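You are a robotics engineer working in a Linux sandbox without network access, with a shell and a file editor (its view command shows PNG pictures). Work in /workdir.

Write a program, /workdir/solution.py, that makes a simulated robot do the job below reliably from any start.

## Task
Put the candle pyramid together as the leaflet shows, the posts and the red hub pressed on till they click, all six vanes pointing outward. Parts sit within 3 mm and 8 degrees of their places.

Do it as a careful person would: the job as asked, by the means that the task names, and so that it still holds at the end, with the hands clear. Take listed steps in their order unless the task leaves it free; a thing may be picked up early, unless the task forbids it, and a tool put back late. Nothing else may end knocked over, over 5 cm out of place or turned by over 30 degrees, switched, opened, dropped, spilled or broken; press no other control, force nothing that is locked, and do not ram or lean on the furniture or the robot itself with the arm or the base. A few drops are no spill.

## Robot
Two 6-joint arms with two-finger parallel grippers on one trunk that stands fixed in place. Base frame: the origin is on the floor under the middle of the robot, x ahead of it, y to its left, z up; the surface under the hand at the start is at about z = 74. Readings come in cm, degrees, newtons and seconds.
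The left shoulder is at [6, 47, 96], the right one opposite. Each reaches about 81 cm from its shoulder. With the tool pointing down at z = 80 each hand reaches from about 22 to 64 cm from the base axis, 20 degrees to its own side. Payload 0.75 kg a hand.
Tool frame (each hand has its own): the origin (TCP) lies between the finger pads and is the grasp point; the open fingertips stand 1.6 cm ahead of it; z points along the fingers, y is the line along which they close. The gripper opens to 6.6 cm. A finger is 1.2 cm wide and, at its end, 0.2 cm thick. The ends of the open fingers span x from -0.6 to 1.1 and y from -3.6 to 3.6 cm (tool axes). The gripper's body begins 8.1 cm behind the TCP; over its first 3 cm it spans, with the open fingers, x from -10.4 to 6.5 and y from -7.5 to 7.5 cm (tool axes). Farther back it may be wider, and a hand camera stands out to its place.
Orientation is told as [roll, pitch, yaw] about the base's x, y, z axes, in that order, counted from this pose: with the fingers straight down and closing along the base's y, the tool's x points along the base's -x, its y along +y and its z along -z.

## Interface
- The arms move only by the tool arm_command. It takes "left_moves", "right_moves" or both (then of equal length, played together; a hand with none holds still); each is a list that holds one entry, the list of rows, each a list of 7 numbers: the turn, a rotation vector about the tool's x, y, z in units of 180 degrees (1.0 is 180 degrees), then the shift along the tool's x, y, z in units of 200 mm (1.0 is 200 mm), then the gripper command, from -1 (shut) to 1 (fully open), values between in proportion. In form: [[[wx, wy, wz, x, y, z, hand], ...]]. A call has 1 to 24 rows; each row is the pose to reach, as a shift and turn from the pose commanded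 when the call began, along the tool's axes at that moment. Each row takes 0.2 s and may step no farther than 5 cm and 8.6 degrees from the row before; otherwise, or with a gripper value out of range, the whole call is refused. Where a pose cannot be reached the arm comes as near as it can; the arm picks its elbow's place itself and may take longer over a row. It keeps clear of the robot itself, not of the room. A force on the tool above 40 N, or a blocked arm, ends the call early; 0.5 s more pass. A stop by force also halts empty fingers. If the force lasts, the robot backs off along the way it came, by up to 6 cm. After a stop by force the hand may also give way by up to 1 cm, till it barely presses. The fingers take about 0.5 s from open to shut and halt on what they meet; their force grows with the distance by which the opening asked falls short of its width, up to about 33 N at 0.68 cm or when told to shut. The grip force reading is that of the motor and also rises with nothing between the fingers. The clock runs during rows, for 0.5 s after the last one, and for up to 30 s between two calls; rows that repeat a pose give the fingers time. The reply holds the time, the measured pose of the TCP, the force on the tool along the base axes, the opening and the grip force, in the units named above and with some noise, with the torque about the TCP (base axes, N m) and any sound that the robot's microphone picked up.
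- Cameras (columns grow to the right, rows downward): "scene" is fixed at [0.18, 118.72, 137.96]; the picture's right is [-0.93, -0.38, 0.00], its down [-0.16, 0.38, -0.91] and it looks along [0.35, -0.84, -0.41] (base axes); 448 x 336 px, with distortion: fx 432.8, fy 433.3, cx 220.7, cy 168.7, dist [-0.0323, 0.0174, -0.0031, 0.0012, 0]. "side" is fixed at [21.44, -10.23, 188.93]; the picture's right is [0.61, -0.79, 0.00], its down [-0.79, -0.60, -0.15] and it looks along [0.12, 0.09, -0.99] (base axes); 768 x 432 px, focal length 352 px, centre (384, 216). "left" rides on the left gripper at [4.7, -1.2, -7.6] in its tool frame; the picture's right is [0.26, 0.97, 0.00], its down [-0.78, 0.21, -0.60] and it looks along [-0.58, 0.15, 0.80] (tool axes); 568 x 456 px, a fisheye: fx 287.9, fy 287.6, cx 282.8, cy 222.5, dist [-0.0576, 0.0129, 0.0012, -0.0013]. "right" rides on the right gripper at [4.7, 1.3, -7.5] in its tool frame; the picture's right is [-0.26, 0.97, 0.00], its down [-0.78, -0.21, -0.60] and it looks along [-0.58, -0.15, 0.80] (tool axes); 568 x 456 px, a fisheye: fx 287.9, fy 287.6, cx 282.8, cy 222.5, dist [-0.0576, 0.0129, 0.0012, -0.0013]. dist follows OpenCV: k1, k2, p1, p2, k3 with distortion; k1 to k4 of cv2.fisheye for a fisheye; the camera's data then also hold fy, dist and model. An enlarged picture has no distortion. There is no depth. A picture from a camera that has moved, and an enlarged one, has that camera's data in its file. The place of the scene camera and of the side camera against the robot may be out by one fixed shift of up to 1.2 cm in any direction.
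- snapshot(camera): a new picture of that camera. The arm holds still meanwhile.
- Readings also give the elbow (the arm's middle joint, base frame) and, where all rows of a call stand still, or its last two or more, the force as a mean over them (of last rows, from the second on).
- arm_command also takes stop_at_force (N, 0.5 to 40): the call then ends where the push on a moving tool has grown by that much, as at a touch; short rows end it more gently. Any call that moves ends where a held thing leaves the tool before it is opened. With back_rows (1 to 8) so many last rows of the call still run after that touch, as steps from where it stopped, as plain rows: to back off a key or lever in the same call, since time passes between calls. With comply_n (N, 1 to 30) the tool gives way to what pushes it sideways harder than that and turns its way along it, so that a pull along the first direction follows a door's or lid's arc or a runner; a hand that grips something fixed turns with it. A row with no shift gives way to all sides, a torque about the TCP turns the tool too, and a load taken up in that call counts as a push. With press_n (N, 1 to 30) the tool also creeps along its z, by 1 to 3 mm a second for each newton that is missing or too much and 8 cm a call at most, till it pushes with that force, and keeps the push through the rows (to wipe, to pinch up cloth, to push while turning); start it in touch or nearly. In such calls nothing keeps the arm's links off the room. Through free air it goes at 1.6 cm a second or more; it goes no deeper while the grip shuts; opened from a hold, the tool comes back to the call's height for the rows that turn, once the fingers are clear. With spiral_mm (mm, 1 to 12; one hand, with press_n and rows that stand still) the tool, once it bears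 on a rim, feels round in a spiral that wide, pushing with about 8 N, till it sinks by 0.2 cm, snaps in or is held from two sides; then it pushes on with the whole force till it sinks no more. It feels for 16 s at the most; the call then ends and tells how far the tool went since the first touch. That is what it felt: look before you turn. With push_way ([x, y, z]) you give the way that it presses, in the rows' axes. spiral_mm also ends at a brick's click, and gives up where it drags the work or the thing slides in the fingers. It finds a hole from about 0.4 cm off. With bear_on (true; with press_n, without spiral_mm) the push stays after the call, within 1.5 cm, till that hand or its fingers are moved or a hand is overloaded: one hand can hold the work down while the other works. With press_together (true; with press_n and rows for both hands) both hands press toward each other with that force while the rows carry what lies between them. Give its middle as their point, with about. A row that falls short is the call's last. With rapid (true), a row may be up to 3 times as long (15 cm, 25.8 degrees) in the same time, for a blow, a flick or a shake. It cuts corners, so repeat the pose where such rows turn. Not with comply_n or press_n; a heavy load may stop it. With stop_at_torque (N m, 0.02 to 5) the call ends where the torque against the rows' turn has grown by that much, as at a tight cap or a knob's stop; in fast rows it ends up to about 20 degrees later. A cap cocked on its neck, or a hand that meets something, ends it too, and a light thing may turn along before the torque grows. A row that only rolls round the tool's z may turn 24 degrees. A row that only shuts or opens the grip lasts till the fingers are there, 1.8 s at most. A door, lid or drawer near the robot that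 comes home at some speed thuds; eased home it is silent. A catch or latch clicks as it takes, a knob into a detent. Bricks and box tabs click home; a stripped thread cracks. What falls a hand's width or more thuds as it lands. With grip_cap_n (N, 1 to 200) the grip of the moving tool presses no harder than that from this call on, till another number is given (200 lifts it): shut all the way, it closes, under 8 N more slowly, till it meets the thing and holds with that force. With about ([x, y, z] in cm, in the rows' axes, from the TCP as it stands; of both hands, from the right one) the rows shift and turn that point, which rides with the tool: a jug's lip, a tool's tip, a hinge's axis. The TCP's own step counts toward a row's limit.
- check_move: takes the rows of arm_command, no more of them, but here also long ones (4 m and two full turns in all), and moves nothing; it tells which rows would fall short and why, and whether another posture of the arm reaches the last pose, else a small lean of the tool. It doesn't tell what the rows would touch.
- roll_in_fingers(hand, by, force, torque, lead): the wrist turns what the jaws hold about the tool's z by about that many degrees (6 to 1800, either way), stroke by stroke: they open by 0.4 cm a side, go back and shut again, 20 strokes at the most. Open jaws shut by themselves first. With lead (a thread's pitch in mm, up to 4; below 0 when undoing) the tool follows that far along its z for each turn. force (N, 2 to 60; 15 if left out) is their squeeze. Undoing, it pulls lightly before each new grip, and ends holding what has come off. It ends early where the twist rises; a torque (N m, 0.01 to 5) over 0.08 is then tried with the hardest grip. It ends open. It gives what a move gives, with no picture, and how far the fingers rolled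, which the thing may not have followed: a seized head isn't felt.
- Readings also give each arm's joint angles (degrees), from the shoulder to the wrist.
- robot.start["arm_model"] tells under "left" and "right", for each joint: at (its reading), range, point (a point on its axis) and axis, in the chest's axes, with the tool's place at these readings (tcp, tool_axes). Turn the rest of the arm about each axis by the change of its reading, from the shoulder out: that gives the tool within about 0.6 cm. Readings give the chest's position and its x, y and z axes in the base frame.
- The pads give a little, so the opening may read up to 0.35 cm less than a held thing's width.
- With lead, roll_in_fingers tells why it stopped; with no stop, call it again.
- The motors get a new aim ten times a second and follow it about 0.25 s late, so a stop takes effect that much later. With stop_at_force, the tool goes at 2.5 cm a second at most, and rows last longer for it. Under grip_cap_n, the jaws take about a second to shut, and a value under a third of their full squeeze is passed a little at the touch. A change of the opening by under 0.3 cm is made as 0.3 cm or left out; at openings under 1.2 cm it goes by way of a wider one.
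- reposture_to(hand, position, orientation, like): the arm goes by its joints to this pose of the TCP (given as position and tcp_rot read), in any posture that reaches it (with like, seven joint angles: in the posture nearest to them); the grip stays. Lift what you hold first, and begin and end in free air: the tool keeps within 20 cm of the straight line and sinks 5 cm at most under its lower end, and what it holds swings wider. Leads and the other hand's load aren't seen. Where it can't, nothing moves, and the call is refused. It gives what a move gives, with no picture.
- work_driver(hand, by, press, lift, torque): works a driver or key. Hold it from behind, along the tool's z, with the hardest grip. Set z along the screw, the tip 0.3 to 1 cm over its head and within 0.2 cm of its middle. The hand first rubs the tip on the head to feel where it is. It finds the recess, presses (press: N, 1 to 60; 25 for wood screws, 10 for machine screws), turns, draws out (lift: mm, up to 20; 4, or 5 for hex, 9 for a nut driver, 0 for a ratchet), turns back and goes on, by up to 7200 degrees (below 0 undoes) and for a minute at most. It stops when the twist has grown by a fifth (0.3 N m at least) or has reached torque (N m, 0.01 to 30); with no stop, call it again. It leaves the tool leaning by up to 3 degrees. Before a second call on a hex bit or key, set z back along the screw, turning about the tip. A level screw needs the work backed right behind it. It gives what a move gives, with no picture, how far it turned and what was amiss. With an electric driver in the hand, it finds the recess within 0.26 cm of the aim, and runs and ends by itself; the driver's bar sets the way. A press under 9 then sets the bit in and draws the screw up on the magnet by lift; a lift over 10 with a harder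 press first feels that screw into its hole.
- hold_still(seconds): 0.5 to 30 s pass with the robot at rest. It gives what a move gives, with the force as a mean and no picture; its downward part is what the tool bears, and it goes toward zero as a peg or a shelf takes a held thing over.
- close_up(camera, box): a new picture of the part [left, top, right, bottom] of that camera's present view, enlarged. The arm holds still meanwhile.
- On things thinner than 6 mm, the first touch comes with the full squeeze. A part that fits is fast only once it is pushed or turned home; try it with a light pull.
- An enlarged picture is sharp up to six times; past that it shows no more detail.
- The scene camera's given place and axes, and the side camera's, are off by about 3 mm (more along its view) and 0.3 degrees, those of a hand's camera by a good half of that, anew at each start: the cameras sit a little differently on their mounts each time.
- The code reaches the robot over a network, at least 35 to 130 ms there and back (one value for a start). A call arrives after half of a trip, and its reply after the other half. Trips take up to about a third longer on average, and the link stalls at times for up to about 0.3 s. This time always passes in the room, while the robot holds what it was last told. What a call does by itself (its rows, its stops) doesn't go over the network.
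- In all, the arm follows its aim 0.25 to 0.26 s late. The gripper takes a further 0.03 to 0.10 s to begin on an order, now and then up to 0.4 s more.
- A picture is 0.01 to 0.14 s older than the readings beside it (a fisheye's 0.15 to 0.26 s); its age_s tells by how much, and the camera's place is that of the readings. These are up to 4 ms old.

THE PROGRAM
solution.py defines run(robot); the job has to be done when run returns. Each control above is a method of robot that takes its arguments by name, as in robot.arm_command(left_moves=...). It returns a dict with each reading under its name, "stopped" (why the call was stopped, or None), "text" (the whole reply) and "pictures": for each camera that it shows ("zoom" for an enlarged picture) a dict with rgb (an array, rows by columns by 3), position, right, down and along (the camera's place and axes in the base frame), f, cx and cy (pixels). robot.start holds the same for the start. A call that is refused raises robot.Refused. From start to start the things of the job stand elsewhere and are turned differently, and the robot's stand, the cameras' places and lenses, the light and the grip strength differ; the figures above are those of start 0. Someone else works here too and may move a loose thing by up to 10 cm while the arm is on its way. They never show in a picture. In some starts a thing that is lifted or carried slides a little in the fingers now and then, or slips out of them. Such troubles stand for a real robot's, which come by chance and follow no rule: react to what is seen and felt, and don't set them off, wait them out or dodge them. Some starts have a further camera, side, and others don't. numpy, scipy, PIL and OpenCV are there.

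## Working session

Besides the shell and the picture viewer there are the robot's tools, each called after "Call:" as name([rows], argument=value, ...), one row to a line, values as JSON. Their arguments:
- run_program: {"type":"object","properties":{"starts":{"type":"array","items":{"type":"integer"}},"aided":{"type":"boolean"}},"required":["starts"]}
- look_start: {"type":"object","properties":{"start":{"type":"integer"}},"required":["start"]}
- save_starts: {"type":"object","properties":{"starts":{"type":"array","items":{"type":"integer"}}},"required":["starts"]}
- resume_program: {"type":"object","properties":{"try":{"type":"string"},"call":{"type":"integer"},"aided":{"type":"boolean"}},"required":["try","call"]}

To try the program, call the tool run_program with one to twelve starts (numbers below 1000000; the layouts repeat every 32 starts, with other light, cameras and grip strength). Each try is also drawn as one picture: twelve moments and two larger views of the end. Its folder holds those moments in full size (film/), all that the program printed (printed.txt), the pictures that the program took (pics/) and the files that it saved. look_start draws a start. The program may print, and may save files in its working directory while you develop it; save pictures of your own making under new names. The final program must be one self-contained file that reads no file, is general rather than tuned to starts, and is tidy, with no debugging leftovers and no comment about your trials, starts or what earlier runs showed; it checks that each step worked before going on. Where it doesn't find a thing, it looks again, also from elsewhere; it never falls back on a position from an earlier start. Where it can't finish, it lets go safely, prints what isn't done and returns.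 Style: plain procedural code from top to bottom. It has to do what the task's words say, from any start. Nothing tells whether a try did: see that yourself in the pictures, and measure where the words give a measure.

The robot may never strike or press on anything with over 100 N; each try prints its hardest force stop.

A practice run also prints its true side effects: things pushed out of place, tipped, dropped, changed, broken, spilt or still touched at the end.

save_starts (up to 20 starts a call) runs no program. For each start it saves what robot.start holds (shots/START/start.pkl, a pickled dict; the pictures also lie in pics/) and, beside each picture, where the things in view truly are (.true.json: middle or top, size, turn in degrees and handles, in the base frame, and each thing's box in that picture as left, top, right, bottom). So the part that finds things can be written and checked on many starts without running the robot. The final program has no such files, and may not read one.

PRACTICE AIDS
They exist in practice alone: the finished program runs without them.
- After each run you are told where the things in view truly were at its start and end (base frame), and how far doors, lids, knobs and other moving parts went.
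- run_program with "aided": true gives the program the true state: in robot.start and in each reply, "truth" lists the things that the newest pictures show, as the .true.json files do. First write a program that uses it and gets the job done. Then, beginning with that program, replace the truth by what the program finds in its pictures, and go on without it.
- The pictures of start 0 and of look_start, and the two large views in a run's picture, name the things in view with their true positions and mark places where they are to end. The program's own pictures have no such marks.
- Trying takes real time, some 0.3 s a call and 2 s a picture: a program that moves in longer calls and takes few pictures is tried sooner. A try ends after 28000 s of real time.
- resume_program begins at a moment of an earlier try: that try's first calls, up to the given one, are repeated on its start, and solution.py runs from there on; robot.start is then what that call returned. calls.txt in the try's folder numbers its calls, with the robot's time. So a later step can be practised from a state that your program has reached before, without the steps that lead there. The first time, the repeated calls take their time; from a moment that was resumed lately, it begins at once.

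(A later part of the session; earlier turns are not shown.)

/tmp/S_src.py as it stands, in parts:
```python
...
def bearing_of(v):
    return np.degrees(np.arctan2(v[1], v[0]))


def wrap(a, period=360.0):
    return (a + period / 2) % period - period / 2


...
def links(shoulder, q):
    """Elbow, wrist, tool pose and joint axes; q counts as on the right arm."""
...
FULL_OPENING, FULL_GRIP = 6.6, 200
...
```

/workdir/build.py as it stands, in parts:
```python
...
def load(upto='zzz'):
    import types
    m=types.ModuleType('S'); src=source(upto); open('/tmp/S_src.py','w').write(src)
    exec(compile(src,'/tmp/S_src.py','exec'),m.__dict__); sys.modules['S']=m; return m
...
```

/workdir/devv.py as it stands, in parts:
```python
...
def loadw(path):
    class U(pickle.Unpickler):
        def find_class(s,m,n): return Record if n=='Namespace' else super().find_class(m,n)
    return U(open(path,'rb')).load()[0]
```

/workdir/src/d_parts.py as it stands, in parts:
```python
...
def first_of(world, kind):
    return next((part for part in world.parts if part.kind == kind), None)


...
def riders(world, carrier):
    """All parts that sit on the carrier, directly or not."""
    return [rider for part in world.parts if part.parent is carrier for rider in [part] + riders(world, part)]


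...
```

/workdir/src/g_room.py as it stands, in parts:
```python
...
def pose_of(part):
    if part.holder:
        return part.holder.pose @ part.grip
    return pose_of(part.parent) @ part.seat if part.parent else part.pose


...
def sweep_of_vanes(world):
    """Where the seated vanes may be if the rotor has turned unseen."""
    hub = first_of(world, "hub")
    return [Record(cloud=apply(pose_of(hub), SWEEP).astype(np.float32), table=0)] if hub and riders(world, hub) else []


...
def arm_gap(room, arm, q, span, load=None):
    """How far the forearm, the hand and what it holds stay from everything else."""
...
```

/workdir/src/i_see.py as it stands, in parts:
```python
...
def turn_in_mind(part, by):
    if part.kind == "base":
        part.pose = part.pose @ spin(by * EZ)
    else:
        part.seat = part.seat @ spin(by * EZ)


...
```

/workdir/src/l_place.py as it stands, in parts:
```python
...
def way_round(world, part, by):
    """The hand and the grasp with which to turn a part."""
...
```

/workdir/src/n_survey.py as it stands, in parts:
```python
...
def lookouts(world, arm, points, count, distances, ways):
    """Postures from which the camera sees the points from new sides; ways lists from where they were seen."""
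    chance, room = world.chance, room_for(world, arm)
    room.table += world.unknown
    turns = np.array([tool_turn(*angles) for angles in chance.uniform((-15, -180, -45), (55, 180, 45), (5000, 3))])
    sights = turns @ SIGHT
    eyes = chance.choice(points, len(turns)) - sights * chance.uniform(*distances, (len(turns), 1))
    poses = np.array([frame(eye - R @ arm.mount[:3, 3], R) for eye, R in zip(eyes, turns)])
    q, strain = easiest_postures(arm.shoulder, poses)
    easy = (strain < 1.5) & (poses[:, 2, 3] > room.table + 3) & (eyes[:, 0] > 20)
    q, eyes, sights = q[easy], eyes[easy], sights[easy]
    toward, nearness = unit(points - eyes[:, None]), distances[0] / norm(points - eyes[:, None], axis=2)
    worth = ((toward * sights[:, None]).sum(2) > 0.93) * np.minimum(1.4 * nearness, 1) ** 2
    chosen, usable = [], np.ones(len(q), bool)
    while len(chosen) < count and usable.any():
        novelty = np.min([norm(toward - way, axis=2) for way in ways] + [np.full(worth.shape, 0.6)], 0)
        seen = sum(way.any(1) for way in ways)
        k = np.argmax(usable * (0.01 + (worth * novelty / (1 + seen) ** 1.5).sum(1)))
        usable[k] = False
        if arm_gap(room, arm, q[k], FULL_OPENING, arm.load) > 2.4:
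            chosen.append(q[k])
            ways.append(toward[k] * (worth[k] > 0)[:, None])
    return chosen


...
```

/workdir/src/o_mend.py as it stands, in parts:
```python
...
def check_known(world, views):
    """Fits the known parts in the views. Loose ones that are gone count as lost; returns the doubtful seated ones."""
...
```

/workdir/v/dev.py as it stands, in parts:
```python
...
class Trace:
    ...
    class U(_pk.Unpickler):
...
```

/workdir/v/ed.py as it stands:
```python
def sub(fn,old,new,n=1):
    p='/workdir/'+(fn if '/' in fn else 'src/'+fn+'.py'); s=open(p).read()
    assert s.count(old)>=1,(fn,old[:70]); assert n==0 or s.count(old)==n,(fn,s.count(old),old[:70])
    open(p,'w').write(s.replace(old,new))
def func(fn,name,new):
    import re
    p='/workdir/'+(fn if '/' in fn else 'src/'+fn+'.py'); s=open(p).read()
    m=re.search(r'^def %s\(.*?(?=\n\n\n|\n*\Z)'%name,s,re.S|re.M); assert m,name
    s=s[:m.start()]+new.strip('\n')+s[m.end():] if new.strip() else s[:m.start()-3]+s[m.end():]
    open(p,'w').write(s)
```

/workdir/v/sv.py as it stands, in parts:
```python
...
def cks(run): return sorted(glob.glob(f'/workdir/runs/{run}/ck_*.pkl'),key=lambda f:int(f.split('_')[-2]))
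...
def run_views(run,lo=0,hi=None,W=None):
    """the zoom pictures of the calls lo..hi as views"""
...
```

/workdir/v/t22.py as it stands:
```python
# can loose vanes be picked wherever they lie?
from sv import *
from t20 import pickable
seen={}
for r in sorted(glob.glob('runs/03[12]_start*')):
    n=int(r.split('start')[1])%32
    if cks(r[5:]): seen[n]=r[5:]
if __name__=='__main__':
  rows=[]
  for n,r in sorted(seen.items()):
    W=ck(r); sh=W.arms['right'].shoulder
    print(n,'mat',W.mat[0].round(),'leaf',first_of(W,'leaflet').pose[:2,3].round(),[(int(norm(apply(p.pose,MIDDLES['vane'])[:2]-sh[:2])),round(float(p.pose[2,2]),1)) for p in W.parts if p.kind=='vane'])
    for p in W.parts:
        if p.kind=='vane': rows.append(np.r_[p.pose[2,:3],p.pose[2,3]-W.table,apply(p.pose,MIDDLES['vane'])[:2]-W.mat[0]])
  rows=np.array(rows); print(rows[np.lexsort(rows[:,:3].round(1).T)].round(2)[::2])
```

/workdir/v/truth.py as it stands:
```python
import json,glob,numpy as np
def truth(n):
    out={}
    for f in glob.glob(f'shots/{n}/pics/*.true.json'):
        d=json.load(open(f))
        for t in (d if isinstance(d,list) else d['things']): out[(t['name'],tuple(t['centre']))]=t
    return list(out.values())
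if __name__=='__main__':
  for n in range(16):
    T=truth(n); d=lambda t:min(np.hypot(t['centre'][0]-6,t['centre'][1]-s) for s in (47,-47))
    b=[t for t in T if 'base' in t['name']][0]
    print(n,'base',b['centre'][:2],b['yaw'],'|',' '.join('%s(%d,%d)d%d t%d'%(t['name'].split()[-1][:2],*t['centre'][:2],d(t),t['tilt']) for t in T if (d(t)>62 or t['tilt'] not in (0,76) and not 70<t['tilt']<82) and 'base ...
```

```bash
cd /workdir; cat > /tmp/e.py <<'E'
from ed import *
sub('n_survey','''        if arm_gap(room, arm, q[k], FULL_OPENING, arm.load) > 2.4:''','''        if all(arm_gap(r, arm, q[k], FULL_OPENING, arm.load) > 2.4 for r in (room, *sweep_of_vanes(world))):''')
sub('./devv.py','''    return U(open(path,'rb')).load()[0]''','''    W=U(open(path,'rb')).load()[0]; h=first_of(W,'hub')
    if h is not None and h.parent is not None and h.parent.kind=='turntable': h.seat=h.parent.seat@h.seat; h.parent=h.parent.parent
    return W''')
E
./py /tmp/e.py; cat v/sv.py; cat v/dev.py; cat v/t23.py; cat v/x1.py
```

```text
from devv import *
from truth import truth
import glob,os
from PIL import Image
class Fake:
    def __init__(s,n): s.start=pickle.load(open(f'/workdir/shots/{n}/start.pkl','rb'))
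def survey_data(n):
    d=sorted(glob.glob(f'/workdir/runs/*_start{n}/views.pkl'))[-1]; W=new_world(Fake(n)); views=[]
    for r,fn in zip(pickle.load(open(d,'rb')),sorted(glob.glob(os.path.dirname(d)+'/pics/*_zoom.png')),strict=True):
        rgb=np.array(Image.open(fn).convert('RGB'))
        v=view_of(dict(rgb=rgb,f=r['f'],cx=r['centre'][0],cy=r['centre'][1]),np.ones(3,np.float32)); v.arm,v.joints,v.opening,v.read=W.arms[r['side']],r['joints'],r['opening'],r['read']; v.close=r['base']; locate(v); views.append(v)
    return W,views
def calibrated(n):
    W,V=survey_data(n); W.tuning,W.base=pickle.load(open('/workdir/v/cal2.pkl','rb'))[n]; W.table=W.base[2,3]-2.4
    for k,a in enumerate(W.arms.values()): a.offsets=W.tuning[12*k:12*k+6]; a.mount=nudged(a.given_mount,W.tuning[12*k+6:12*k+12],a.given_mount[:3,3]); take_reading(a,W.robot.start)
    for v in V:
        locate(v)
        for c in finger_corners(v.opening+0.0): cv2.fillConvexPoly(v.blind,cv2.convexHull(project(v,apply(v.tool,c)).astype(np.int32)),1)
    for a in W.arms.values(): balance_white(a,[v for v in V if v.arm is a])
    return W,V
def mosaic(V,z,res=0.1,x0=20,x1=90,y0=-62,y1=52,far=60):
    X,Y=np.meshgrid(np.arange(x1,x0,-res),np.arange(y1,y0,-res),indexing='ij'); P=np.stack([X,Y,0*X+z],-1); ims=[]
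    for v in V:
        px=project(v,P).astype(np.float32); ok=in_sight(v,px)&(norm(P-v.pose[:3,3],axis=-1)<far)
        im=cv2.remap(v.rgb*v.gains,px,None,cv2.INTER_LINEAR); im[~ok]=np.nan; ims.append(im.astype(np.float16))
    import warnings; warnings.simplefilter('ignore')
    return np.nan_to_num(np.nanmedian(np.array(ims),0)).clip(0,255).astype(np.uint8)[:,:,::-1].copy()
def cks(run): return sorted(glob.glob(f'/workdir/runs/{run}/ck_*.pkl'),key=lambda f:int(f.split('_')[-2]))
def ck(run,call=0): return loadw([f for f in cks(run) if int(f.split('_')[-2])>=call][0])
def run_views(run,lo=0,hi=None,W=None):
    """the zoom pictures of the calls lo..hi as views"""
    import json
    W=W or ck(run); hi=hi or int(cks(run)[0].split('_')[-2]); d=f'/workdir/runs/{run}'
    calls=[int(l.split()[0]) for l in open(d+'/calls.txt') if 'close_up' in l]
    fs=sorted(glob.glob(d+'/pics/*_zoom.png'),key=lambda f:int(os.path.basename(f).split('_')[0])); V=[]
    looks=[json.loads(l) for l in open(d+'/looks.txt')] if os.path.exists(d+'/looks.txt') else None
    sides=['left']*12+['right']*17+['left']*5+(['left']*12+['right']*12)*2
    for k,(c,fn) in enumerate(zip(calls,fs)):
        if not lo<=c<=hi: continue
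        p=json.load(open(fn[:-3]+'json')); C=campose(p); a=W.arms[looks[k][0] if looks else sides[k]]
        q=np.array(looks[k][1]) if looks else easiest_postures(a.shoulder,C@inv(a.given_mount))[0]
        if not np.isfinite(q[0]): print('no IK',run,k); continue
        v=view_of(dict(p,rgb=np.array(Image.open(fn).convert('RGB'))),a.gains); v.arm,v.joints,v.opening,v.read,v.call=a,q,looks[k][2] if looks else 6.6,C@inv(a.given_mount),c
        locate(v); mask_fingers(v); V.append(v)
    return W,V
np.set_printoptions(precision=2,suppress=True,linewidth=200)
import pickle as _pk, time as _tm, os as _os, re as _re
class Trace:
    def __init__(s,robot,n=0): s._r=robot; s.start=robot.start; s.Refused=robot.Refused; s.n=n; s.t=0; s.last=None
    def __getattr__(s,name):
        f=getattr(s._r,name)
        def g(**k):
            s.n+=1
            try: r=f(**k)
            except s.Refused as e: say('    REFUSED',name,str(e)[:150]); raise
            s.t=r.get('time_s',s.t); s.last=r
            extra=[l for l in r.get('text','').split('\n') if _re.search('click|thud|crack|sound|heard|slid|left the',l)]
            if r.get('stopped') or extra: say('   ',name,'STOP=%s'%str(r.get('stopped'))[:110],[e[:60] for e in extra if e[:7]!='stopped'])
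            return r
        return g
DBG=Record(saved=-1,n=0,moves=[],robot=None)
_log=open('log.txt','w')
def say(*a): print('[%d %.0fs]'%(DBG.robot.n,DBG.robot.t),*a,flush=True,file=_log)
def snap(tag,view,items=()):
    im=view.rgb[:,:,::-1].copy()
    for S,T in items:
        E=seen_edges(view,S,T,most=1500)
        for p in E.pixels.round().astype(int): im[p[1]:p[1]+2,p[0]:p[0]+1]=(255,60,255)
    DBG.n+=1; cv2.putText(im,'%d %s'%(DBG.n,tag),(4,20),0,0.65,(0,255,255),2); cv2.imwrite('d%03d_%s.jpg'%(DBG.n,tag.split()[0]),im,[1,85])
_look=look; _looks=open('looks.txt','w')
def look(arm,*a,**k):
    v=_look(arm,*a,**k); print(__import__('json').dumps([arm.side,v.joints.tolist(),v.opening]),file=_looks,flush=True); return v
_follow=follow
def follow(arm,path,*a,**k):
    s=_follow(arm,path,*a,**k)
    if s: say('follow:',s,arm.q-path[-1])
    return s
_refit=refit
def refit(world,views,part,*a,**k):
    t=_tm.time(); old=pose_of(part); f=_refit(world,views,part,*a,**k); m=MIDDLES[part.kind]
    snap('%s %.2f n%d'%(part.kind,f.score,f.count),views[-1],[(SHAPES[part.kind],f.pose)])
    say('  d%d fit'%DBG.n,part.kind,views[-1].arm.side[0],'%.2f n%d'%(f.score,f.count),'turn',turn_of(f.pose@inv(old)).round(1),'shift',apply(f.pose,m)-apply(old,m),'%.1fs'%(_tm.time()-t))
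    return f
_settle=settle
def settle(arm,point,*a,**k):
    f=arm.force; m=point-arm.pose[:3,3]; r=_settle(arm,point,*a,**k); say('  settle',(100*m).round(),f.round(),'->',(100*(point-arm.pose[:3,3])).round(),arm.force.round()); return r
_go=go
def go(world,arm,goal,*a,**k):
    r=_go(world,arm,goal,*a,**k)
    if not r: say('go failed',arm.side,arm.q,goal)
    return r
def save(world):
    arms=list(world.arms.values()); keep=[(a.robot,a.reply) for a in arms]; r=world.robot
    if r.n==DBG.saved: return
    for a in arms: a.robot=None; a.reply=None
    world.robot=None; lens=[a.lens for a in arms]; DBG.saved=r.n
    for a in arms: a.lens={**a.lens,'rgb':np.zeros(a.lens['rgb'].shape[:2]+(0,),np.uint8)}
    class P(_pk.Pickler):
        def reducer_override(s,o):
            if isinstance(o,Record): return (__import__('argparse').Namespace,(),o.__dict__)
            return NotImplemented
    with open('ck_%d_%.1f.pkl'%(r.n,r.t),'wb') as f: P(f).dump((world,r.n))
    for a,(x,y),l in zip(arms,keep,lens): a.robot,a.reply,a.lens=x,y,l
    world.robot=r
def restore(robot):
    class U(_pk.Unpickler):
        def find_class(s,m,n): return Record if n=='Namespace' else super().find_class(m,n)
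    import glob
    st=robot.hold_still(seconds=0.5); t=st['time_s']; best=None
    for f in sorted(glob.glob('/workdir/runs/*/ck_*.pkl')):
        dt=abs(float(f.split('_')[-1][:-4])-t)
        if dt<40:
            world,n=U(open(f,'rb')).load()
            d=sum(norm(a.read[:3,3]-st[a.side+'_position']) for a in world.arms.values())+dt/100
            if best is None or d<=best[0]: best=(d,world,n,f)
    d,world,n,f=best; print('restored',f,round(d,2),t)
    robot=DBG.robot=world.robot=Trace(robot,n+1); robot.t=t
    for a in world.arms.values(): a.robot=robot; a.reply=st; take_reading(a,st); a.aim=None
    world.spoiled={}; h=first_of(world,'hub')
    if h.parent is not None and h.parent.kind=='turntable': h.seat=h.parent.seat@h.seat; h.parent=h.parent.parent
    if 'patch' in globals(): patch(world)
    return world
def logged(name,fmt):
    f=globals()[name]
    def g(*a,**k):
        t=_tm.time(); r=f(*a,**k); say(name,fmt(r,*a),'(%.0fs)'%(_tm.time()-t)); return r
    globals()[name]=g
def _w(w): return 'cost %.1f %s by %d'%(w.cost,w.act,w.by)+(' %s tilt %d w%.1f/%.1f at %s'%(w.arm.side,angle(w.stance.pose[:3,2],-EZ),w.grasp.width,w.grasp.plain.width,w.part.pose[:2,3].round()) if w.act=='pick' else ' tilt %d'%angle(w.stance.pose[:3,2],-EZ) if w.act=='place' else ' w%.1f'%w.grasp.width)
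for _n in ('pick','hand_over','place'): logged(_n,lambda r,W,p,w:'%s %s open %s clicks %d'%(p.kind,r,[a.opening for a in W.arms.values()],sum(a.clicks for a in W.arms.values())))
logged('swing',lambda r,W,p,by:'%s %d %s'%(p.kind,by,r))

def quiet(name,report):
    f=globals()[name]
    def g(world,part,seat,*a,**k):
        global look,refit
        vs=[]; fs=[]; lk,rf=look,refit
        def look(*a,**k): vs.append(lk(*a,**k)); return vs[-1]
        def refit(*a,**k): fs.append(_refit(*a,**k)); return fs[-1]
        try: r=f(world,part,seat,*a,**k)
        finally: look,refit=lk,rf
        for v in vs: snap(name[4:],v,[(x.shape,x.pose) for x in fs]+([(SHAPES[part.kind],pose_of(part))] if len(fs)==1 else []))
        t=tip_of(part.kind); sc=' '.join('%.2f/%d'%(x.score,x.count) for x in fs)
        if r is None or r is GONE: say('  d%d'%DBG.n,name[4:],'NOT SEEN' if r is None else 'NOT SEEN GONE',part.kind,sc)
        elif name=='see_seat': say('  d%d'%DBG.n,'seat',part.kind,len(vs),sc,(100*(apply(pose_of(part),t)-apply(r,t))).round(),turn_of(pose_of(part)@inv(r)).round(1))
        else: say('  d%d'%DBG.n,'amiss',part.kind,sc,(100*r.aside[:2]).round(),'h %d lean %.1f'%(100*r.height,r.lean))
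        return r
    globals()[name]=g
quiet('see_seat',0); quiet('see_amiss',0)
_push=push_down
def push_down(arm,start,point,force,play=0.0,aside=ORIGIN):
    r=_push(arm,start,point,force,play,aside); say('    push',force,(100*aside[:2]).round(),'read',(100*(arm.pose-links(arm.shoulder,start)[2])[:3,3]).round(),(arm.q-start).round(1),np.round(arm.reply.get(arm.side+'_mean force',arm.force),1)); return r

logged('next_way',lambda r,W,k:'== %s %s'%(k,_w(r) if r.cost<np.inf else 'NO WAY'))
logged('look_for_lost',lambda r,W:'parts %d'%len(W.parts))
logged('set_down',lambda r,W,a:str(r)); logged('inspect',lambda r,W:str(r)); logged('sits_well',lambda r,W,p,*a:'%s %s'%(p.kind,r))
logged('take_stock',lambda r,W,v:'%s views %d %s'%(r,len(v),' '.join('%s%s'%(p.kind[:4],'?'*p.lost) for p in W.parts if is_loose(p) and (p.lost or not r))))
logged('tune_by_base',lambda r,W,*a:'%s table %.2f %s'%(None if r is None else r[:3,3],W.table,W.tuning.reshape(2,12)[:,:6].ravel()))
logged('press_again',lambda r,W:'missing %d'%missing_clicks(W))
_next_step=next_step
def next_step(world):
    save(world); n=sum(p.parent is not None for p in world.parts)
    if n>DBG.most: DBG.most,DBG.since=n,DBG.robot.t
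    if _os.path.exists('/workdir/STOP') or DBG.stop(world) or DBG.robot.t-DBG.since>DBG.patience: raise SystemExit
    return _next_step(world)
DBG.stop=lambda world:False; DBG.most=-1; DBG.patience=420
def run(robot):
    import resource,traceback
    try:
        if 'arm_model' not in robot.start or robot.start.get('time_s',1)>0: world=restore(robot)
        else:
            DBG.robot=Trace(robot); world=new_world(DBG.robot)
            if not survey(world): print('NO BASE'); return
            for p in world.parts: say('  :',p.kind,p.pose[:3,3].round(1),p.pose[:3,2].round(2))
            save(world); say('surveyed; MB',resource.getrusage(0).ru_maxrss//1024)
        if not any(p.parent or p.holder for p in world.parts): turn_base(world)
        assemble(world); finish(world); say('end; MB',resource.getrusage(0).ru_maxrss//1024)
    except SystemExit: print('stopped by request at',DBG.most,'parts')
    except Exception: print(traceback.format_exc()[-1500:])

_step_to=step_to
def step_to(part,goal,height,free=True):
    r=_step_to(part,goal,height,free)
    if part.kind=='crown' and height<2: say('    step',round(height,2),round(r.aside,2),round(r.height,2),turn_of(pose_of(part)@inv(goal)).round(1))
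    return r
_set_fingers=set_fingers
def set_fingers(arm,span,rows,force=FULL_GRIP):
    r=_set_fingers(arm,span,rows,force)
    if span==0: say('    shut',force,arm.opening,arm.reply[arm.side+'_grasp_force'])
    return r
# can loose vanes be picked wherever they lie?
from sv import *
from t20 import pickable
from t22 import seen
from multiprocessing import Pool
def job(n):
    r=seen[n]; W=next(w for w in map(loadw,cks(r)) if is_seated(first_of(w,'hub')) or n==12); rng=np.random.default_rng(n)
    if n==12: return []
    vanes=[p for p in W.parts if p.kind=='vane']; W.parts=[p for p in W.parts if p not in vanes[1:]]; p=vanes[0]
    start=room_of(W,[p]); s=new_search(W,'vane',free_seats(W,'vane')); res=[]; sh=W.arms['right'].shoulder
    while len(res)<int(sys.argv[1]):
        k=rng.integers(3); up=unit([(0.07,-0.96,0.26),(0.15,-0.99,0.01),(-0.03,-0.54,0.84)][k]); yaw=rng.uniform(0,360); R=turn(yaw*EZ)@align(up,EZ)
        m=W.mat[0]+[rng.uniform(2,50),rng.uniform(1.5,34)]; d=norm(m-sh[:2])
        if d<60 and rng.random()<0.75 and m[1]>W.mat[0][1]+5: continue
        T=frame([*m,0],R)@frame(-MIDDLES['vane']); T[2,3]+=W.table+0.03-apply(T,SOLIDS['vane'].corners)[:,2].min()
        if gap(SOLIDS['vane'],T,start.cloud)<0.05 or d>73: continue
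        p.pose=T; res.append((n,k,*m,d,wrap(bearing_of(T[:3,0])-bearing_of(m-sh[:2])),m[1]-W.mat[0][1],pickable(s,p)))
    return res
if __name__=='__main__':
    t=time.time(); res=np.array(sum(Pool(8).map(job,sorted(seen)),[])); np.save('/tmp/t23.npy',res); bad=np.isinf(res[:,-1])
    for lo,hi in ((0,60),(60,64),(64,67),(67,70),(70,73)):
        s=(res[:,4]>=lo)&(res[:,4]<hi); print(lo,hi,['%d/%d'%(bad[s&(res[:,1]==k)].sum(),(s&(res[:,1]==k)).sum()) for k in range(3)])
    if bad.sum()<60: print(res[bad][:,:7].round().astype(int).tolist())
    print('%.0fs'%(time.time()-t))
DBG.stop=lambda world: is_seated(first_of(world,'hub'))
```

```bash
cd /workdir; cat src/e_move.py; ls runs/039_start21/ | grep ck_ | tr '\n' ' '
```

```text
# ------------------------------------------------------------- moving an arm

FULL_OPENING, FULL_GRIP = 6.6, 200
SAG = np.array([0.0, 0.14, 0.16, 0.3, 0.3, 0.0])
BAND = np.array([0.33, 0.7, 0.55, 0.22, 0.2, 0.33])
CREEP = np.array([0.1, 0.05, 0.18, 0.35, 0.3, 0.2])
COMPLIANCE = np.array([1.33, 0.216, 0.252, 5.5, 1.54, 5.5])
PLAY = np.array([0.0, 0.0, 0.0, 3.0, 4.0, 3.0])
SCATTER = np.array([0.06, 0.1, 0.15, 0.12, 0.14, 0.14])


def new_arm(robot, side):
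    arm = Record(robot=robot, side=side, shoulder=np.array(robot.start["arm_model"][side]["point"][1])
                 + robot.start["chest position"], lens=robot.start["pictures"][side], offsets=np.zeros(6),
                 signs=np.array([-1, 1, 1, -1, 1, -1]) if side == "left" else np.ones(6),
                 habits=[], aim=None, reply=None, clicks=0, span=FULL_OPENING, load=None, gains=np.ones(3, np.float32))
    take_reading(arm, robot.start)
    arm.given_mount = inv(arm.read) @ camera_pose(arm.lens)
    arm.mount = arm.given_mount
    arm.rest = easiest_postures(arm.shoulder, frame([28, 1.05 * arm.shoulder[1], 107], DOWN))[0]
    return arm


def camera_pose(picture):
    u, _, v = np.linalg.svd(np.stack([picture["right"], picture["down"], picture["along"]], 1))
    return frame(picture["position"], u @ v)


def corrected(arm, T, q, offsets):
    """Where the tool truly is when it reads T at the joint angles q."""
    return links(arm.shoulder, q + offsets)[2] @ inv(links(arm.shoulder, q)[2]) @ T


def take_reading(arm, reply):
    side = arm.side
    R = Rotation.from_euler("xyz", reply[side + "_tcp_rot"], degrees=True).as_matrix() @ DOWN
    arm.read = frame(reply[side + "_position"], R)
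    arm.joints = np.delete(reply[side + "_joint angles"], 2) * arm.signs
    arm.pose = corrected(arm, arm.read, arm.joints, arm.offsets)
    arm.q = nearest_posture(arm, arm.pose, arm.joints + arm.offsets)
    if arm.q is None or abs(arm.q - arm.joints - arm.offsets).max() > 1:
        arm.q = arm.joints + arm.offsets
    arm.opening, arm.force = reply[side + "_opening"], np.array(reply[side + "_force"])
    if reply is not arm.reply:
        listen(arm, reply)
    arm.reply = reply


def listen(arm, reply):
    """Counts the parts that are heard to click in, less those that are heard to come out."""
    heard = " ".join(line for line in reply.get("text", "").splitlines() if line.startswith("heard"))
    arm.clicks += heard.count("snap") - heard.count("pop")


def nearest_posture(arm, T, like):
    reaching = [q for q in postures(arm.shoulder, T) if np.isfinite(q[0])]
    return min(reaching, key=lambda q: abs(q - like).max(), default=None)


def torques(arm, q, point, force):
    """The joint torques (N m) of a force at a point of the hand."""
    return np.degrees(force @ jacobian(arm, q, point)[:3]) / 100


def sag(arm, q):
    """How far the arm's weight turns each joint past its command."""
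    elbow, wrist, T, _ = links(arm.shoulder, q)
    weight = torques(arm, q, apply(T, [-1, 0, -12]), -9 * EZ)
    weight[:3] += torques(arm, q, (elbow + wrist) / 2, -7 * EZ)[:3]
    weight[:2] += torques(arm, q, (arm.shoulder + elbow) / 2, -8 * EZ)[:2]
    return SAG * weight


def settled(q, target, band):
    """Where joints with friction come to rest."""
    q = np.clip(q, target - band, target + band)
    return q + CREEP * (target - q)


def frictions(arm, q, count=30):
    """Likely values of each joint's further sag and dead band near a posture, from the latest moves."""
    draws = np.random.default_rng(0).normal(size=(2, 1500, 1))
    extra, band = 0.35 * draws[0] * np.ones(6), BAND * np.exp(0.25 * draws[1])
    doubt = np.zeros_like(extra)
    for age, (before, target, after) in enumerate(arm.habits[:-15:-1]):
        spread_ = SCATTER ** 2 * (1 + 0.35 * age) + (0.012 * norm(after - q)) ** 2
        doubt += 2.5 * np.log1p((settled(before, target + extra, band) - after) ** 2 / spread_ / 4)
    shares = np.cumsum(np.exp(doubt.min(0) - doubt), 0)
    picks = np.stack([np.searchsorted(s, (np.arange(count) + 0.5) / count * s[-1]) for s in shares.T], 1)
    return np.take_along_axis(extra, picks, 0), np.take_along_axis(band, picks, 0)


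def note_habit(arm, before):
    arm.habits.append((before, arm.aim + arm.offsets + sag(arm, arm.q), arm.q))


def grip_value(span):
    return float(np.clip(2 * span / FULL_OPENING - 1, -1, 1))


def command(arm, control, **arguments):
    """Calls a control that moves the arm, and takes its readings. Returns why it stopped or was refused, or None."""
    try:
        take_reading(arm, control(**arguments))
    except arm.robot.Refused as refusal:
        return f"refused: {refusal}"
    return arm.reply["stopped"]


def anchor(arm, q=None):
    """Gives the arm a command in absolute terms, so that the commanded pose is known. Returns why it stopped, or None."""
    q = arm.q if q is None else q
    aim = q - arm.offsets - sag(arm, q)
    T = links(arm.shoulder, aim)[2]
    angles = Rotation.from_matrix(T[:3, :3] @ DOWN).as_euler("xyz", degrees=True)
    stop = command(arm, arm.robot.reposture_to, hand=arm.side, position=T[:3, 3].tolist(), orientation=angles.tolist(),
                   like=np.insert(aim * arm.signs, 2, 0.0).tolist())
    arm.aim = arm.q - arm.offsets - sag(arm, arm.q) if stop else aim
    return stop


def send(arm, aims, span=None, **options):
    """Plays commanded joint angles, one row each. Returns why it stopped, or None."""
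    arm.span = arm.span if span is None else span
    while aims:
        back, rows = inv(links(arm.shoulder, arm.aim)[2]), []
        for aim in aims[:24]:
            step = back @ links(arm.shoulder, aim)[2]
            row = np.r_[turn_of(step) / 180, step[:3, 3] / 20]
            if rows and norm(row[:3] - rows[-1][:3]) * 180 > 8.5:
                break
            rows.append([*row.tolist(), grip_value(arm.span)])
        stop = command(arm, arm.robot.arm_command, **{arm.side + "_moves": [rows]}, **options)
        arm.aim, aims = None if stop else aims[len(rows) - 1], aims[len(rows):]
        if stop:
            return stop
    return None


def spread(arm, aims, pace):
    """The commands with rows put in between, so that no row goes farther than the pace."""
    rows, last = [], arm.aim
    for aim in aims:
        shares = np.linspace(0, 1, int(abs(aim - last).max() / 3) + 2)
        poses = [links(arm.shoulder, last + share * (aim - last))[2] for share in shares]
        lengths = np.cumsum([0] + [max(norm(B[:3, 3] - A[:3, 3]) / pace, norm(turn_of(inv(A) @ B)) / 7.6,
                                       abs(aim - last).max() * shares[1] / 10, 1e-9)
                                   for A, B in zip(poses, poses[1:])])
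        marks = np.linspace(0, lengths[-1], int(lengths[-1]) + 2)[1:]
        rows += [last + share * (aim - last) for share in np.interp(marks, lengths, shares)]
        last = aim
    return rows


def follow(arm, path, pace=3.5, rest=2, span=None, free=True):
    """Moves through true joint angles, allowing for sag and friction."""
    if arm.aim is None:
        anchor(arm)
    extra, band = (values.mean(0) for values in frictions(arm, path[-1]))
    drag, aims = band * (1 - CREEP), []
    pull = np.clip((arm.aim + arm.offsets + sag(arm, arm.q) + extra - arm.q) / drag, -1, 1)
    before = arm.q
    for last, q in zip([arm.q, *path], path):
        before = np.where((q - last) * pull < 0, last, before)
        pull = np.where(abs(q - last) > 0.04, np.sign(q - last), pull)
        aims.append(q - arm.offsets - sag(arm, q) - extra + pull * drag)
    rows = spread(arm, aims, pace)
    stop = send(arm, rows + rows[-1:] * rest, span)
    short = inv(arm.pose) @ links(arm.shoulder, path[-1])[2]
    if stop or norm(short[:3, 3]) > 3 or norm(turn_of(short)) > 9 or abs(arm.q - path[-1]).max() > 30:
        arm.aim = None
        return stop or "fell short"
    if free and rest:
        note_habit(arm, before)
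    return None


def jacobian(arm, q, point):
    """The shift of a point of the hand and the hand's turn for a degree of each joint."""
    elbow, wrist, _, axes = links(arm.shoulder, q)
    levers = point - np.array([arm.shoulder, arm.shoulder, elbow, wrist, wrist, wrist])
    return np.vstack([np.radians(np.cross(axes, levers)).T, axes.T])


def steer(arm, points, shifts, free=True, weights=(1, 1, 0.4)):
    """Shifts points of the hand by a few millimetres, with the command that friction likeliest turns into that.

    For a single point the hand is not turned."""
    if arm.aim is None:
        anchor(arm)
    extra, band = frictions(arm, arm.q)
    commanded, before, freedom = links(arm.shoulder, arm.aim)[2], arm.q, np.repeat([1, len(points) > 1], 3)
    rates, effect = inv(jacobian(arm, arm.aim, commanded[:3, 3])), np.vstack([jacobian(arm, before, p)[:3] for p in points])
    target, wanted = arm.aim + arm.offsets + sag(arm, before) + extra, np.ravel(shifts)
    step, chance = np.linalg.lstsq(effect @ rates * freedom, wanted, rcond=1e-6)[0], np.random.default_rng(1)
    for width in (0.6, 0.35, 0.2, 0.1, 0.04):
        steps = step + np.vstack([np.zeros(6), chance.normal(0, width, (250, 6)) * freedom])
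        miss = (settled(before, target + (steps @ rates.T)[:, None], band) - before) @ effect.T - wanted
        costs = ((miss * np.tile(weights, len(points))) ** 2).sum(2).mean(1) / len(points)
        step = steps[np.argmin(costs + steps ** 2 @ np.repeat([0.004, 0.0005], 3))]
    aim = nearest_posture(arm, nudged(commanded, np.roll(step, 3), commanded[:3, 3]), arm.aim)
    stop = "out of reach" if aim is None else send(arm, [aim] * 3)
    if free and not stop:
        note_habit(arm, before)
    return stop


def push_down(arm, start, point, force, play=0.0, aside=ORIGIN):
    """Pushes down at a point of the hand that rested at the posture start.

    The command takes up so much play in the joints, and is shifted aside by the joints with the least friction."""
    if arm.aim is None:
        anchor(arm)
    extra, band = (values.mean(0) for values in frictions(arm, start))
    load = torques(arm, start, point, -force * EZ)
    given = np.clip((arm.q - start) * np.sign(load), 0, play)
    aim = start - arm.offsets - sag(arm, start) - extra + COMPLIANCE * load + (band + given) * np.tanh(load / 0.3)
    aim[[0, 3, 4]] += np.linalg.pinv(jacobian(arm, start, point)[:2, [0, 3, 4]]) @ aside[:2]
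    return send(arm, spread(arm, [aim], 0.5) + [aim] * 2)


def straight_path(arm, start, T, step=1.5):
    """Joint angles along the straight way from the posture start to T, or None."""
    A = links(arm.shoulder, start)[2]
    count = int(max(norm(T[:3, 3] - A[:3, 3]) / step, norm(turn_of(inv(A) @ T)) / (3 * step))) + 1
    path = [start]
    for k in range(count):
        q = nearest_posture(arm, between(A, T, (k + 1) / count), path[-1])
        if q is None or abs(q - path[-1]).max() > 40:
            return None
        path.append(q)
    return path[1:]


def set_fingers(arm, span, rows, force=FULL_GRIP):
    if arm.aim is None:
        anchor(arm)
    return send(arm, [arm.aim] * rows, span, grip_cap_n=force)


# --------------------------------------------------------------- taking pictures

def fisheye_pixels(lens, local):
    off = np.hypot(local[:, 0], local[:, 1])
    theta = np.arctan2(off, local[:, 2])
    bent = theta * (1 + sum(k * theta ** (2 * n + 2) for n, k in enumerate(lens["dist"])))
    return local[:, :2] * (bent / np.maximum(off, 1e-9))[:, None] * [lens["f"], lens["fy"]] + [lens["cx"], lens["cy"]]


def look(arm, points=None, margin=18):
    """An enlarged picture from the hand's camera that takes in the points."""
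    size = np.array(arm.lens["rgb"].shape[1::-1])
    middle, half = np.array([size[0] / 2, 160]), 150
    if points is not None:
        pixels = fisheye_pixels(arm.lens, apply(inv(arm.pose @ arm.mount), np.atleast_2d(points)))
        low, high = (np.clip(p, [70, 0], size - [70, 60]) for p in (pixels.min(0) - margin, pixels.max(0) + margin))
        middle, half = (low + high) / 2, np.clip((high - low).max() / 2, 40, 165)
    middle = np.clip(middle, half, size - half)
    box = np.r_[middle - half, middle + half].round().astype(int)
    reply = arm.robot.close_up(camera=arm.side, box=box.tolist())
    listen(arm, reply)
    picture = reply["pictures"]["zoom"]
    view = view_of(picture, arm.gains)
    view.arm, view.joints, view.opening = arm, arm.joints, arm.opening
    view.read = camera_pose(picture) @ inv(arm.given_mount)
    locate(view)
    return view


def locate(view):
    view.tool = corrected(view.arm, view.read, view.joints, view.arm.offsets)
    view.pose = view.tool @ view.arm.mount
ck_146_258.4.pkl ck_153_299.4.pkl ck_173_324.1.pkl ck_184_345.6.pkl ck_205_373.9.pkl ck_212_388.1.pkl ck_238_424.2.pkl ck_247_441.9.pkl ck_268_470.7.pkl ck_278_506.6.pkl ck_303_549.8.pkl ck_313_575.2.pkl ck_340_616.3.pkl ck_347_630.6.pkl ck_372_670.8.pkl ck_379_683.9.pkl ck_406_715.1.pkl ck_416_729.8.pkl ck_447_773.7.pkl ck_454_785.8.pkl ck_475_809.4.pkl ck_482_823.3.pkl ck_496_851.7.pkl ck_521_888.2.pkl ck_533_919.3.pkl ck_548_944.7.pkl ck_557_960.4.pkl ck_571_985.6.pkl ck_597_1023.3.pkl ck_604_1048.1.pkl ck_620_1079.2.pkl ck_635_1105.2.pkl ck_663_1141.8.pkl ck_676_1175.8.pkl ck_683_1191.9.pkl ck_694_1214.4.pkl ck_719_1250.0.pkl ck_729_1271.7.pkl ck_737_1291.0.pkl ck_749_1314.0.pkl ck_768_1349.3.pkl ck_781_1370.0.pkl ck_789_1389.9.pkl ck_797_1410.6.pkl ck_808_1432.1.pkl ck_818_1452.9.pkl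 ck_826_1473.0.pkl ck_834_1493.9.pkl ck_842_1512.1.pkl ck_856_1539.4.pkl ck_867_1561.1.pkl ck_878_1584.8.pkl 
```

```bash
cd /workdir; cat > v/t24.py <<'E'
from sv import *
from multiprocessing import Pool
def job(a):
    run,c0,lo,hi=a; out=[]
    f=[f for f in cks(run) if int(f.split('_')[-2])<=c0][-1]
    for twist in (0,15,-40,60):
        W=loadw(f); W,V=run_views(run,lo,hi,W); hub=first_of(W,'hub'); y0=bearing_of(pose_of(hub)[:3,0]); turn_in_mind(hub,twist)
        for arm in W.arms.values(): arm.pose=links(arm.shoulder,arm.rest)[2]
        t=time.time(); d=check_known(W,V)
        out.append('%s %s views %d vanes %d twist %d -> %.0f doubtful %s %.0fs'%(run,f.split('/')[-1],len(V),len(riders(W,hub)),twist,wrap(bearing_of(pose_of(hub)[:3,0])-y0),[p.kind for p in d],time.time()-t))
    return out
if __name__=='__main__':
    for o in Pool(6).map(job,[('039_start22',739,739,751),('039_start23',910,910,965),('039_start25',769,769,820),('039_start23',910,910,925),('039_start25',769,769,785)]): print('\n'.join(o))
E
./py v/t24.py; cat > v/t25.py <<'E'
from sv import *
from multiprocessing import Pool
def job(run):
    out=[]; last=0
    for f in cks(run):
        W=loadw(f); hub=first_of(W,'hub'); n=len(riders(W,hub))
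        if n>last and n<6 and not any(p.holder for p in W.parts):
            last=n; r=[]; t=time.time()
            for by in (30,-30,60,-60,90,-90):
                w=way_round(W,hub,by+9*np.sign(by)); r.append('%s%.1f'%(w.arm.side[0],w.cost) if w.cost<np.inf else '-')
            out.append('%s n%d %s %.0fs'%(run,n,r,time.time()-t))
    return out
if __name__=='__main__':
    for o in Pool(8).map(job,['039_start%d'%k for k in (16,17,18,19,20,21,24,26)]): print('\n'.join(o))
E
./py v/t25.py
```

```text
039_start22 ck_739_1333.7.pkl views 4 vanes 6 twist 0 -> -0 doubtful [] 17s
039_start22 ck_739_1333.7.pkl views 4 vanes 6 twist 15 -> 60 doubtful [] 18s
039_start22 ck_739_1333.7.pkl views 4 vanes 6 twist -40 -> 60 doubtful [] 16s
039_start22 ck_739_1333.7.pkl views 4 vanes 6 twist 60 -> 120 doubtful [] 12s
039_start23 ck_910_1665.7.pkl views 26 vanes 4 twist 0 -> -1 doubtful [] 46s
039_start23 ck_910_1665.7.pkl views 26 vanes 4 twist 15 -> -0 doubtful [] 26s
039_start23 ck_910_1665.7.pkl views 26 vanes 4 twist -40 -> -1 doubtful [] 21s
039_start23 ck_910_1665.7.pkl views 26 vanes 4 twist 60 -> -1 doubtful [] 17s
039_start25 ck_769_1368.1.pkl views 19 vanes 5 twist 0 -> -0 doubtful [] 45s
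039_start25 ck_769_1368.1.pkl views 19 vanes 5 twist 15 -> 0 doubtful [] 27s
039_start25 ck_769_1368.1.pkl views 19 vanes 5 twist -40 -> -0 doubtful [] 22s
039_start25 ck_769_1368.1.pkl views 19 vanes 5 twist 60 -> -0 doubtful [] 16s
039_start23 ck_910_1665.7.pkl views 7 vanes 4 twist 0 -> 0 doubtful [] 12s
039_start23 ck_910_1665.7.pkl views 7 vanes 4 twist 15 -> 15 doubtful [] 12s
039_start23 ck_910_1665.7.pkl views 7 vanes 4 twist -40 -> -40 doubtful [] 10s
039_start23 ck_910_1665.7.pkl views 7 vanes 4 twist 60 -> 60 doubtful [] 10s
039_start25 ck_769_1368.1.pkl views 5 vanes 5 twist 0 -> -0 doubtful [] 32s
039_start25 ck_769_1368.1.pkl views 5 vanes 5 twist 15 -> -0 doubtful [] 27s
039_start25 ck_769_1368.1.pkl views 5 vanes 5 twist -40 -> -0 doubtful [] 17s
039_start25 ck_769_1368.1.pkl views 5 vanes 5 twist 60 -> -0 doubtful [] 17s
039_start16 n1 ['r0.4', 'l0.7', 'r0.5', 'l0.7', 'r1.6', 'l1.1'] 2s
039_start16 n2 ['r0.4', 'r0.3', 'r0.5', 'l0.7', 'r1.6', 'l1.1'] 2s
039_start16 n3 ['l0.2', 'r0.3', 'r0.5', 'l0.7', 'r1.7', 'l1.1'] 2s
039_start16 n4 ['l0.1', 'l0.1', 'l0.3', 'l0.4', 'l1.0', 'l1.0'] 1s
039_start16 n5 ['l0.2', 'l0.1', 'l0.3', 'l0.4', 'l1.0', 'l1.0'] 1s
039_start17 n1 ['r0.8', 'r0.3', '-', 'r0.5', '-', 'r2.0'] 1s
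039_start17 n2 ['r0.3', 'r0.3', 'r0.4', 'r0.5', 'r1.4', 'r1.9'] 1s
039_start17 n3 ['r0.3', 'r0.3', 'r0.4', 'r0.5', 'r1.4', 'r1.9'] 2s
039_start17 n4 ['l0.3', 'r0.3', 'r0.4', 'r0.8', 'r1.5', 'l1.9'] 2s
039_start17 n5 ['l0.3', 'r0.3', 'r0.6', 'r0.8', 'r1.3', 'l2.4'] 2s
039_start18 n1 ['r0.3', 'r0.4', 'r0.8', 'r1.5', '-', '-'] 1s
039_start18 n2 ['r0.3', 'l0.3', 'r0.9', 'l0.9', 'r1.1', '-'] 1s
039_start18 n3 ['l0.3', 'r0.2', 'l0.9', 'r0.8', '-', 'r1.5'] 1s
039_start18 n4 ['r0.2', 'l0.3', 'l0.6', 'r0.5', 'r1.1', 'r0.9'] 2s
039_start19 n1 ['r0.0', 'r0.2', 'r0.1', 'r0.8', 'r0.6', 'r1.3'] 1s
039_start19 n2 ['r0.0', 'r0.2', 'r0.1', 'r0.8', 'r0.6', 'r1.0'] 1s
039_start19 n3 ['r0.0', 'r0.0', 'r0.1', 'r0.1', 'r0.6', 'r0.2'] 2s
039_start19 n4 ['r0.0', 'r0.0', 'r0.1', 'r0.1', 'r0.6', 'r0.2'] 2s
039_start19 n5 ['r0.0', 'r0.0', 'r0.1', 'r0.1', 'r0.6', 'r0.2'] 2s
039_start20 n1 ['r0.3', 'l0.8', 'r1.2', 'l0.8', '-', 'l1.2'] 1s
039_start20 n2 ['r0.3', 'r0.4', 'r1.2', 'r0.7', '-', 'l1.2'] 2s
039_start20 n3 ['r0.3', 'l0.3', 'r1.1', 'r0.8', '-', 'l1.1'] 2s
039_start20 n4 ['r0.3', 'l0.3', 'l0.7', 'r0.8', 'l1.0', 'l1.1'] 2s
039_start20 n5 ['l0.2', 'l0.3', 'l0.4', 'l0.4', 'l1.4', 'l1.2'] 0s
039_start21 n1 ['r0.6', 'r0.1', 'r1.2', 'r0.2', '-', 'r0.9'] 2s
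039_start21 n2 ['l0.3', 'r0.1', 'l1.1', 'r0.2', 'r1.9', 'r0.9'] 1s
039_start21 n3 ['r0.1', 'r0.2', 'l0.4', 'l0.4', 'r1.0', 'l1.3'] 1s
039_start21 n4 ['r0.1', 'r0.2', 'l0.4', 'l0.4', 'r1.0', 'r0.5'] 2s
039_start21 n5 ['r0.1', 'r0.2', 'l0.4', 'l0.4', 'r1.0', 'r0.5'] 1s
039_start24 n1 ['r0.1', 'r0.1', 'r0.2', 'r0.7', 'r0.8', 'r1.3'] 2s
039_start24 n2 ['r0.1', 'r0.1', 'r0.3', 'r0.1', 'r0.8', 'r0.2'] 3s
039_start24 n3 ['l0.1', 'r0.1', 'l0.2', 'r0.1', 'r0.8', 'r0.2'] 2s
039_start24 n4 ['l0.1', 'l0.1', 'l0.2', 'l0.1', 'r0.8', 'r0.2'] 1s
039_start24 n5 ['r0.1', 'r0.1', 'r0.1', 'r0.1', 'r0.4', 'r0.8'] 0s
039_start26 n1 ['l0.6', '-', 'l0.8', '-', 'l1.3', '-'] 1s
039_start26 n2 ['l0.6', 'l0.3', 'l0.8', 'l0.8', 'l1.3', '-'] 1s
039_start26 n3 ['l0.6', 'l0.3', 'l0.7', 'l0.8', 'l1.3', '-'] 1s
039_start26 n4 ['l0.4', 'l0.3', 'l0.5', 'l0.8', 'l1.5', '-'] 1s
039_start26 n5 ['r0.3', 'l0.3', 'l0.5', 'l0.8', 'l1.4', 'l1.9'] 1s
```

```bash
cd /workdir; for r in runs/039_start* runs/038_start*; do echo -n "$(basename $r): "; grep -E "^\[[0-9]+ [0-9]+s\] (pick|hand_over|place|swing|set_down|look_for_lost|press_again|inspect) " $r/log.txt | awk '{a=$3; ok=($5=="True"||$5=="1"||$6=="True"||$4=="True"); s=substr(a,1,2); if(a=="hand_over")s="h"; if(a=="pick")s="p"; if(a=="place")s=toupper(substr($4,1,2)); if(a=="look_for_lost"){s="LOOK";ok=1}; printf "%s%s ", s, ok?"":"!"}'; echo; done; (./py v/t23.py 50) 2>&1 | tail -8
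```

```text
039_start16: p TU p TR p TR p TR p PO p PO p PO p CR p HU p VA p h h VA p h VA p sw h VA sw p h! h VA sw p h VA p CA p CA p h CA in 
039_start17: p TU p TR p TR sw p TR p PO p PO p PO p CR p HU p h h VA p VA p h VA sw pr pr! p h VA sw sw p h h VA sw p h h VA p CA p CA p h CA in 
039_start18: p TU p TR p TR p TR p PO p PO p PO pr! p CR p HU p VA p h h h VA p h sw VA! pr pr pr pr p VA sw p h VA sw! sw! LOOK p! p! p! p! p! LOOK 
039_start19: p TU p LOOK p TR p TR p TR p PO p PO p PO p CR p HU p VA p h h VA p VA p h VA p h VA sw! pr! sw p h h VA p CA! CA p CA p h h h CA in 
039_start20: p TU p TR p TR sw p TR p PO p PO p PO p CR p HU p VA p VA p h VA p h h h VA sw p h VA sw p h h h VA p CA p CA p h CA in 
039_start21: p TU p TR p TR p TR p PO p PO p PO p CR p HU p VA p h VA sw pr! p h VA p h h VA sw p h VA LOOK LOOK LOOK pr pr pr LOOK LOOK LOOK LOOK LOOK LOOK LOOK LOOK LOOK LOOK LOOK 
039_start22: p TU p! LOOK p TR p TR p TR p PO p PO p PO p CR p HU p VA p VA p VA p VA p h VA sw p h h VA p CA p CA p se LOOK LOOK LOOK 
039_start23: p TU p TR p TR sw p TR p PO p PO p PO p CR p HU p VA p VA p h h h h h VA sw! sw p h VA! h h VA sw! pr pr pr! sw pr p h h h se LOOK p sw h VA 
039_start24: p TU p TR p! LOOK p TR p TR p PO p PO p PO p CR p HU p VA p VA p h VA p h VA sw! sw! pr! p h VA sw! pr pr pr sw p h VA p CA p CA p h CA in 
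039_start25: p TU p TR p TR p TR p PO p PO p PO p CR p HU p h h h h VA sw p VA sw sw p VA sw p h VA sw p h h h h VA sw p h! LOOK p TR! TR! TR! TR! TR! TR! TR! TR! TR! TR! TR! TR! TR! TR! TR! TR! TR! TR! TR! TR! TR! TR! TR! TR! TR! TR! TR! se! se! se! 
039_start26: p TU p TR p TR p TR p PO p PO p PO p CR p HU p se LOOK p h sw VA p h VA sw p h VA sw p h VA sw! pr pr pr pr p h h VA sw sw p h VA p CA p CA p h CA in 
039_start27: p TU p TR p TR sw p TR p PO p PO p PO p CR p HU p VA p sw h h VA p h VA p h VA sw p h VA sw! sw p h h VA p CA p CA p h CA in 
038_start33: CR p HU! LOOK p LOOK p HU 
0 60 ['0/115', '0/129', '0/165']
60 64 ['0/41', '0/53', '1/60']
64 67 ['3/22', '1/29', '2/30']
67 70 ['1/29', '1/19', '2/23']
70 73 ['1/10', '3/13', '3/12']
[[1, 1, 72, -21, 71, 116, 28], [2, 0, 74, -33, 69, 130, 21], [9, 0, 77, -31, 73, 138, 13], [9, 2, 72, -18, 72, 136, 26], [9, 1, 77, -37, 72, 105, 8], [9, 1, 71, -43, 65, 101, 2], [10, 2, 68, -16, 70, 131, 33], [10, 2, 71, -21, 71, -46, 28], [11, 0, 69, -24, 67, -175, 31], [11, 0, 66, -23, 65, -55, 32], [11, 2, 70, -22, 69, -114, 33], [11, 0, 66, -21, 66, -109, 34], [13, 2, 67, -26, 64, 110, 28], [13, 2, 67, -27, 65, 105, 27], [13, 2, 66, -27, 63, 120, 27], [14, 1, 69, -17, 70, -12, 33], [14, 1, 71, -21, 70, 125, 29], [15, 2, 72, -17, 72, 137, 33]]
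36s
```

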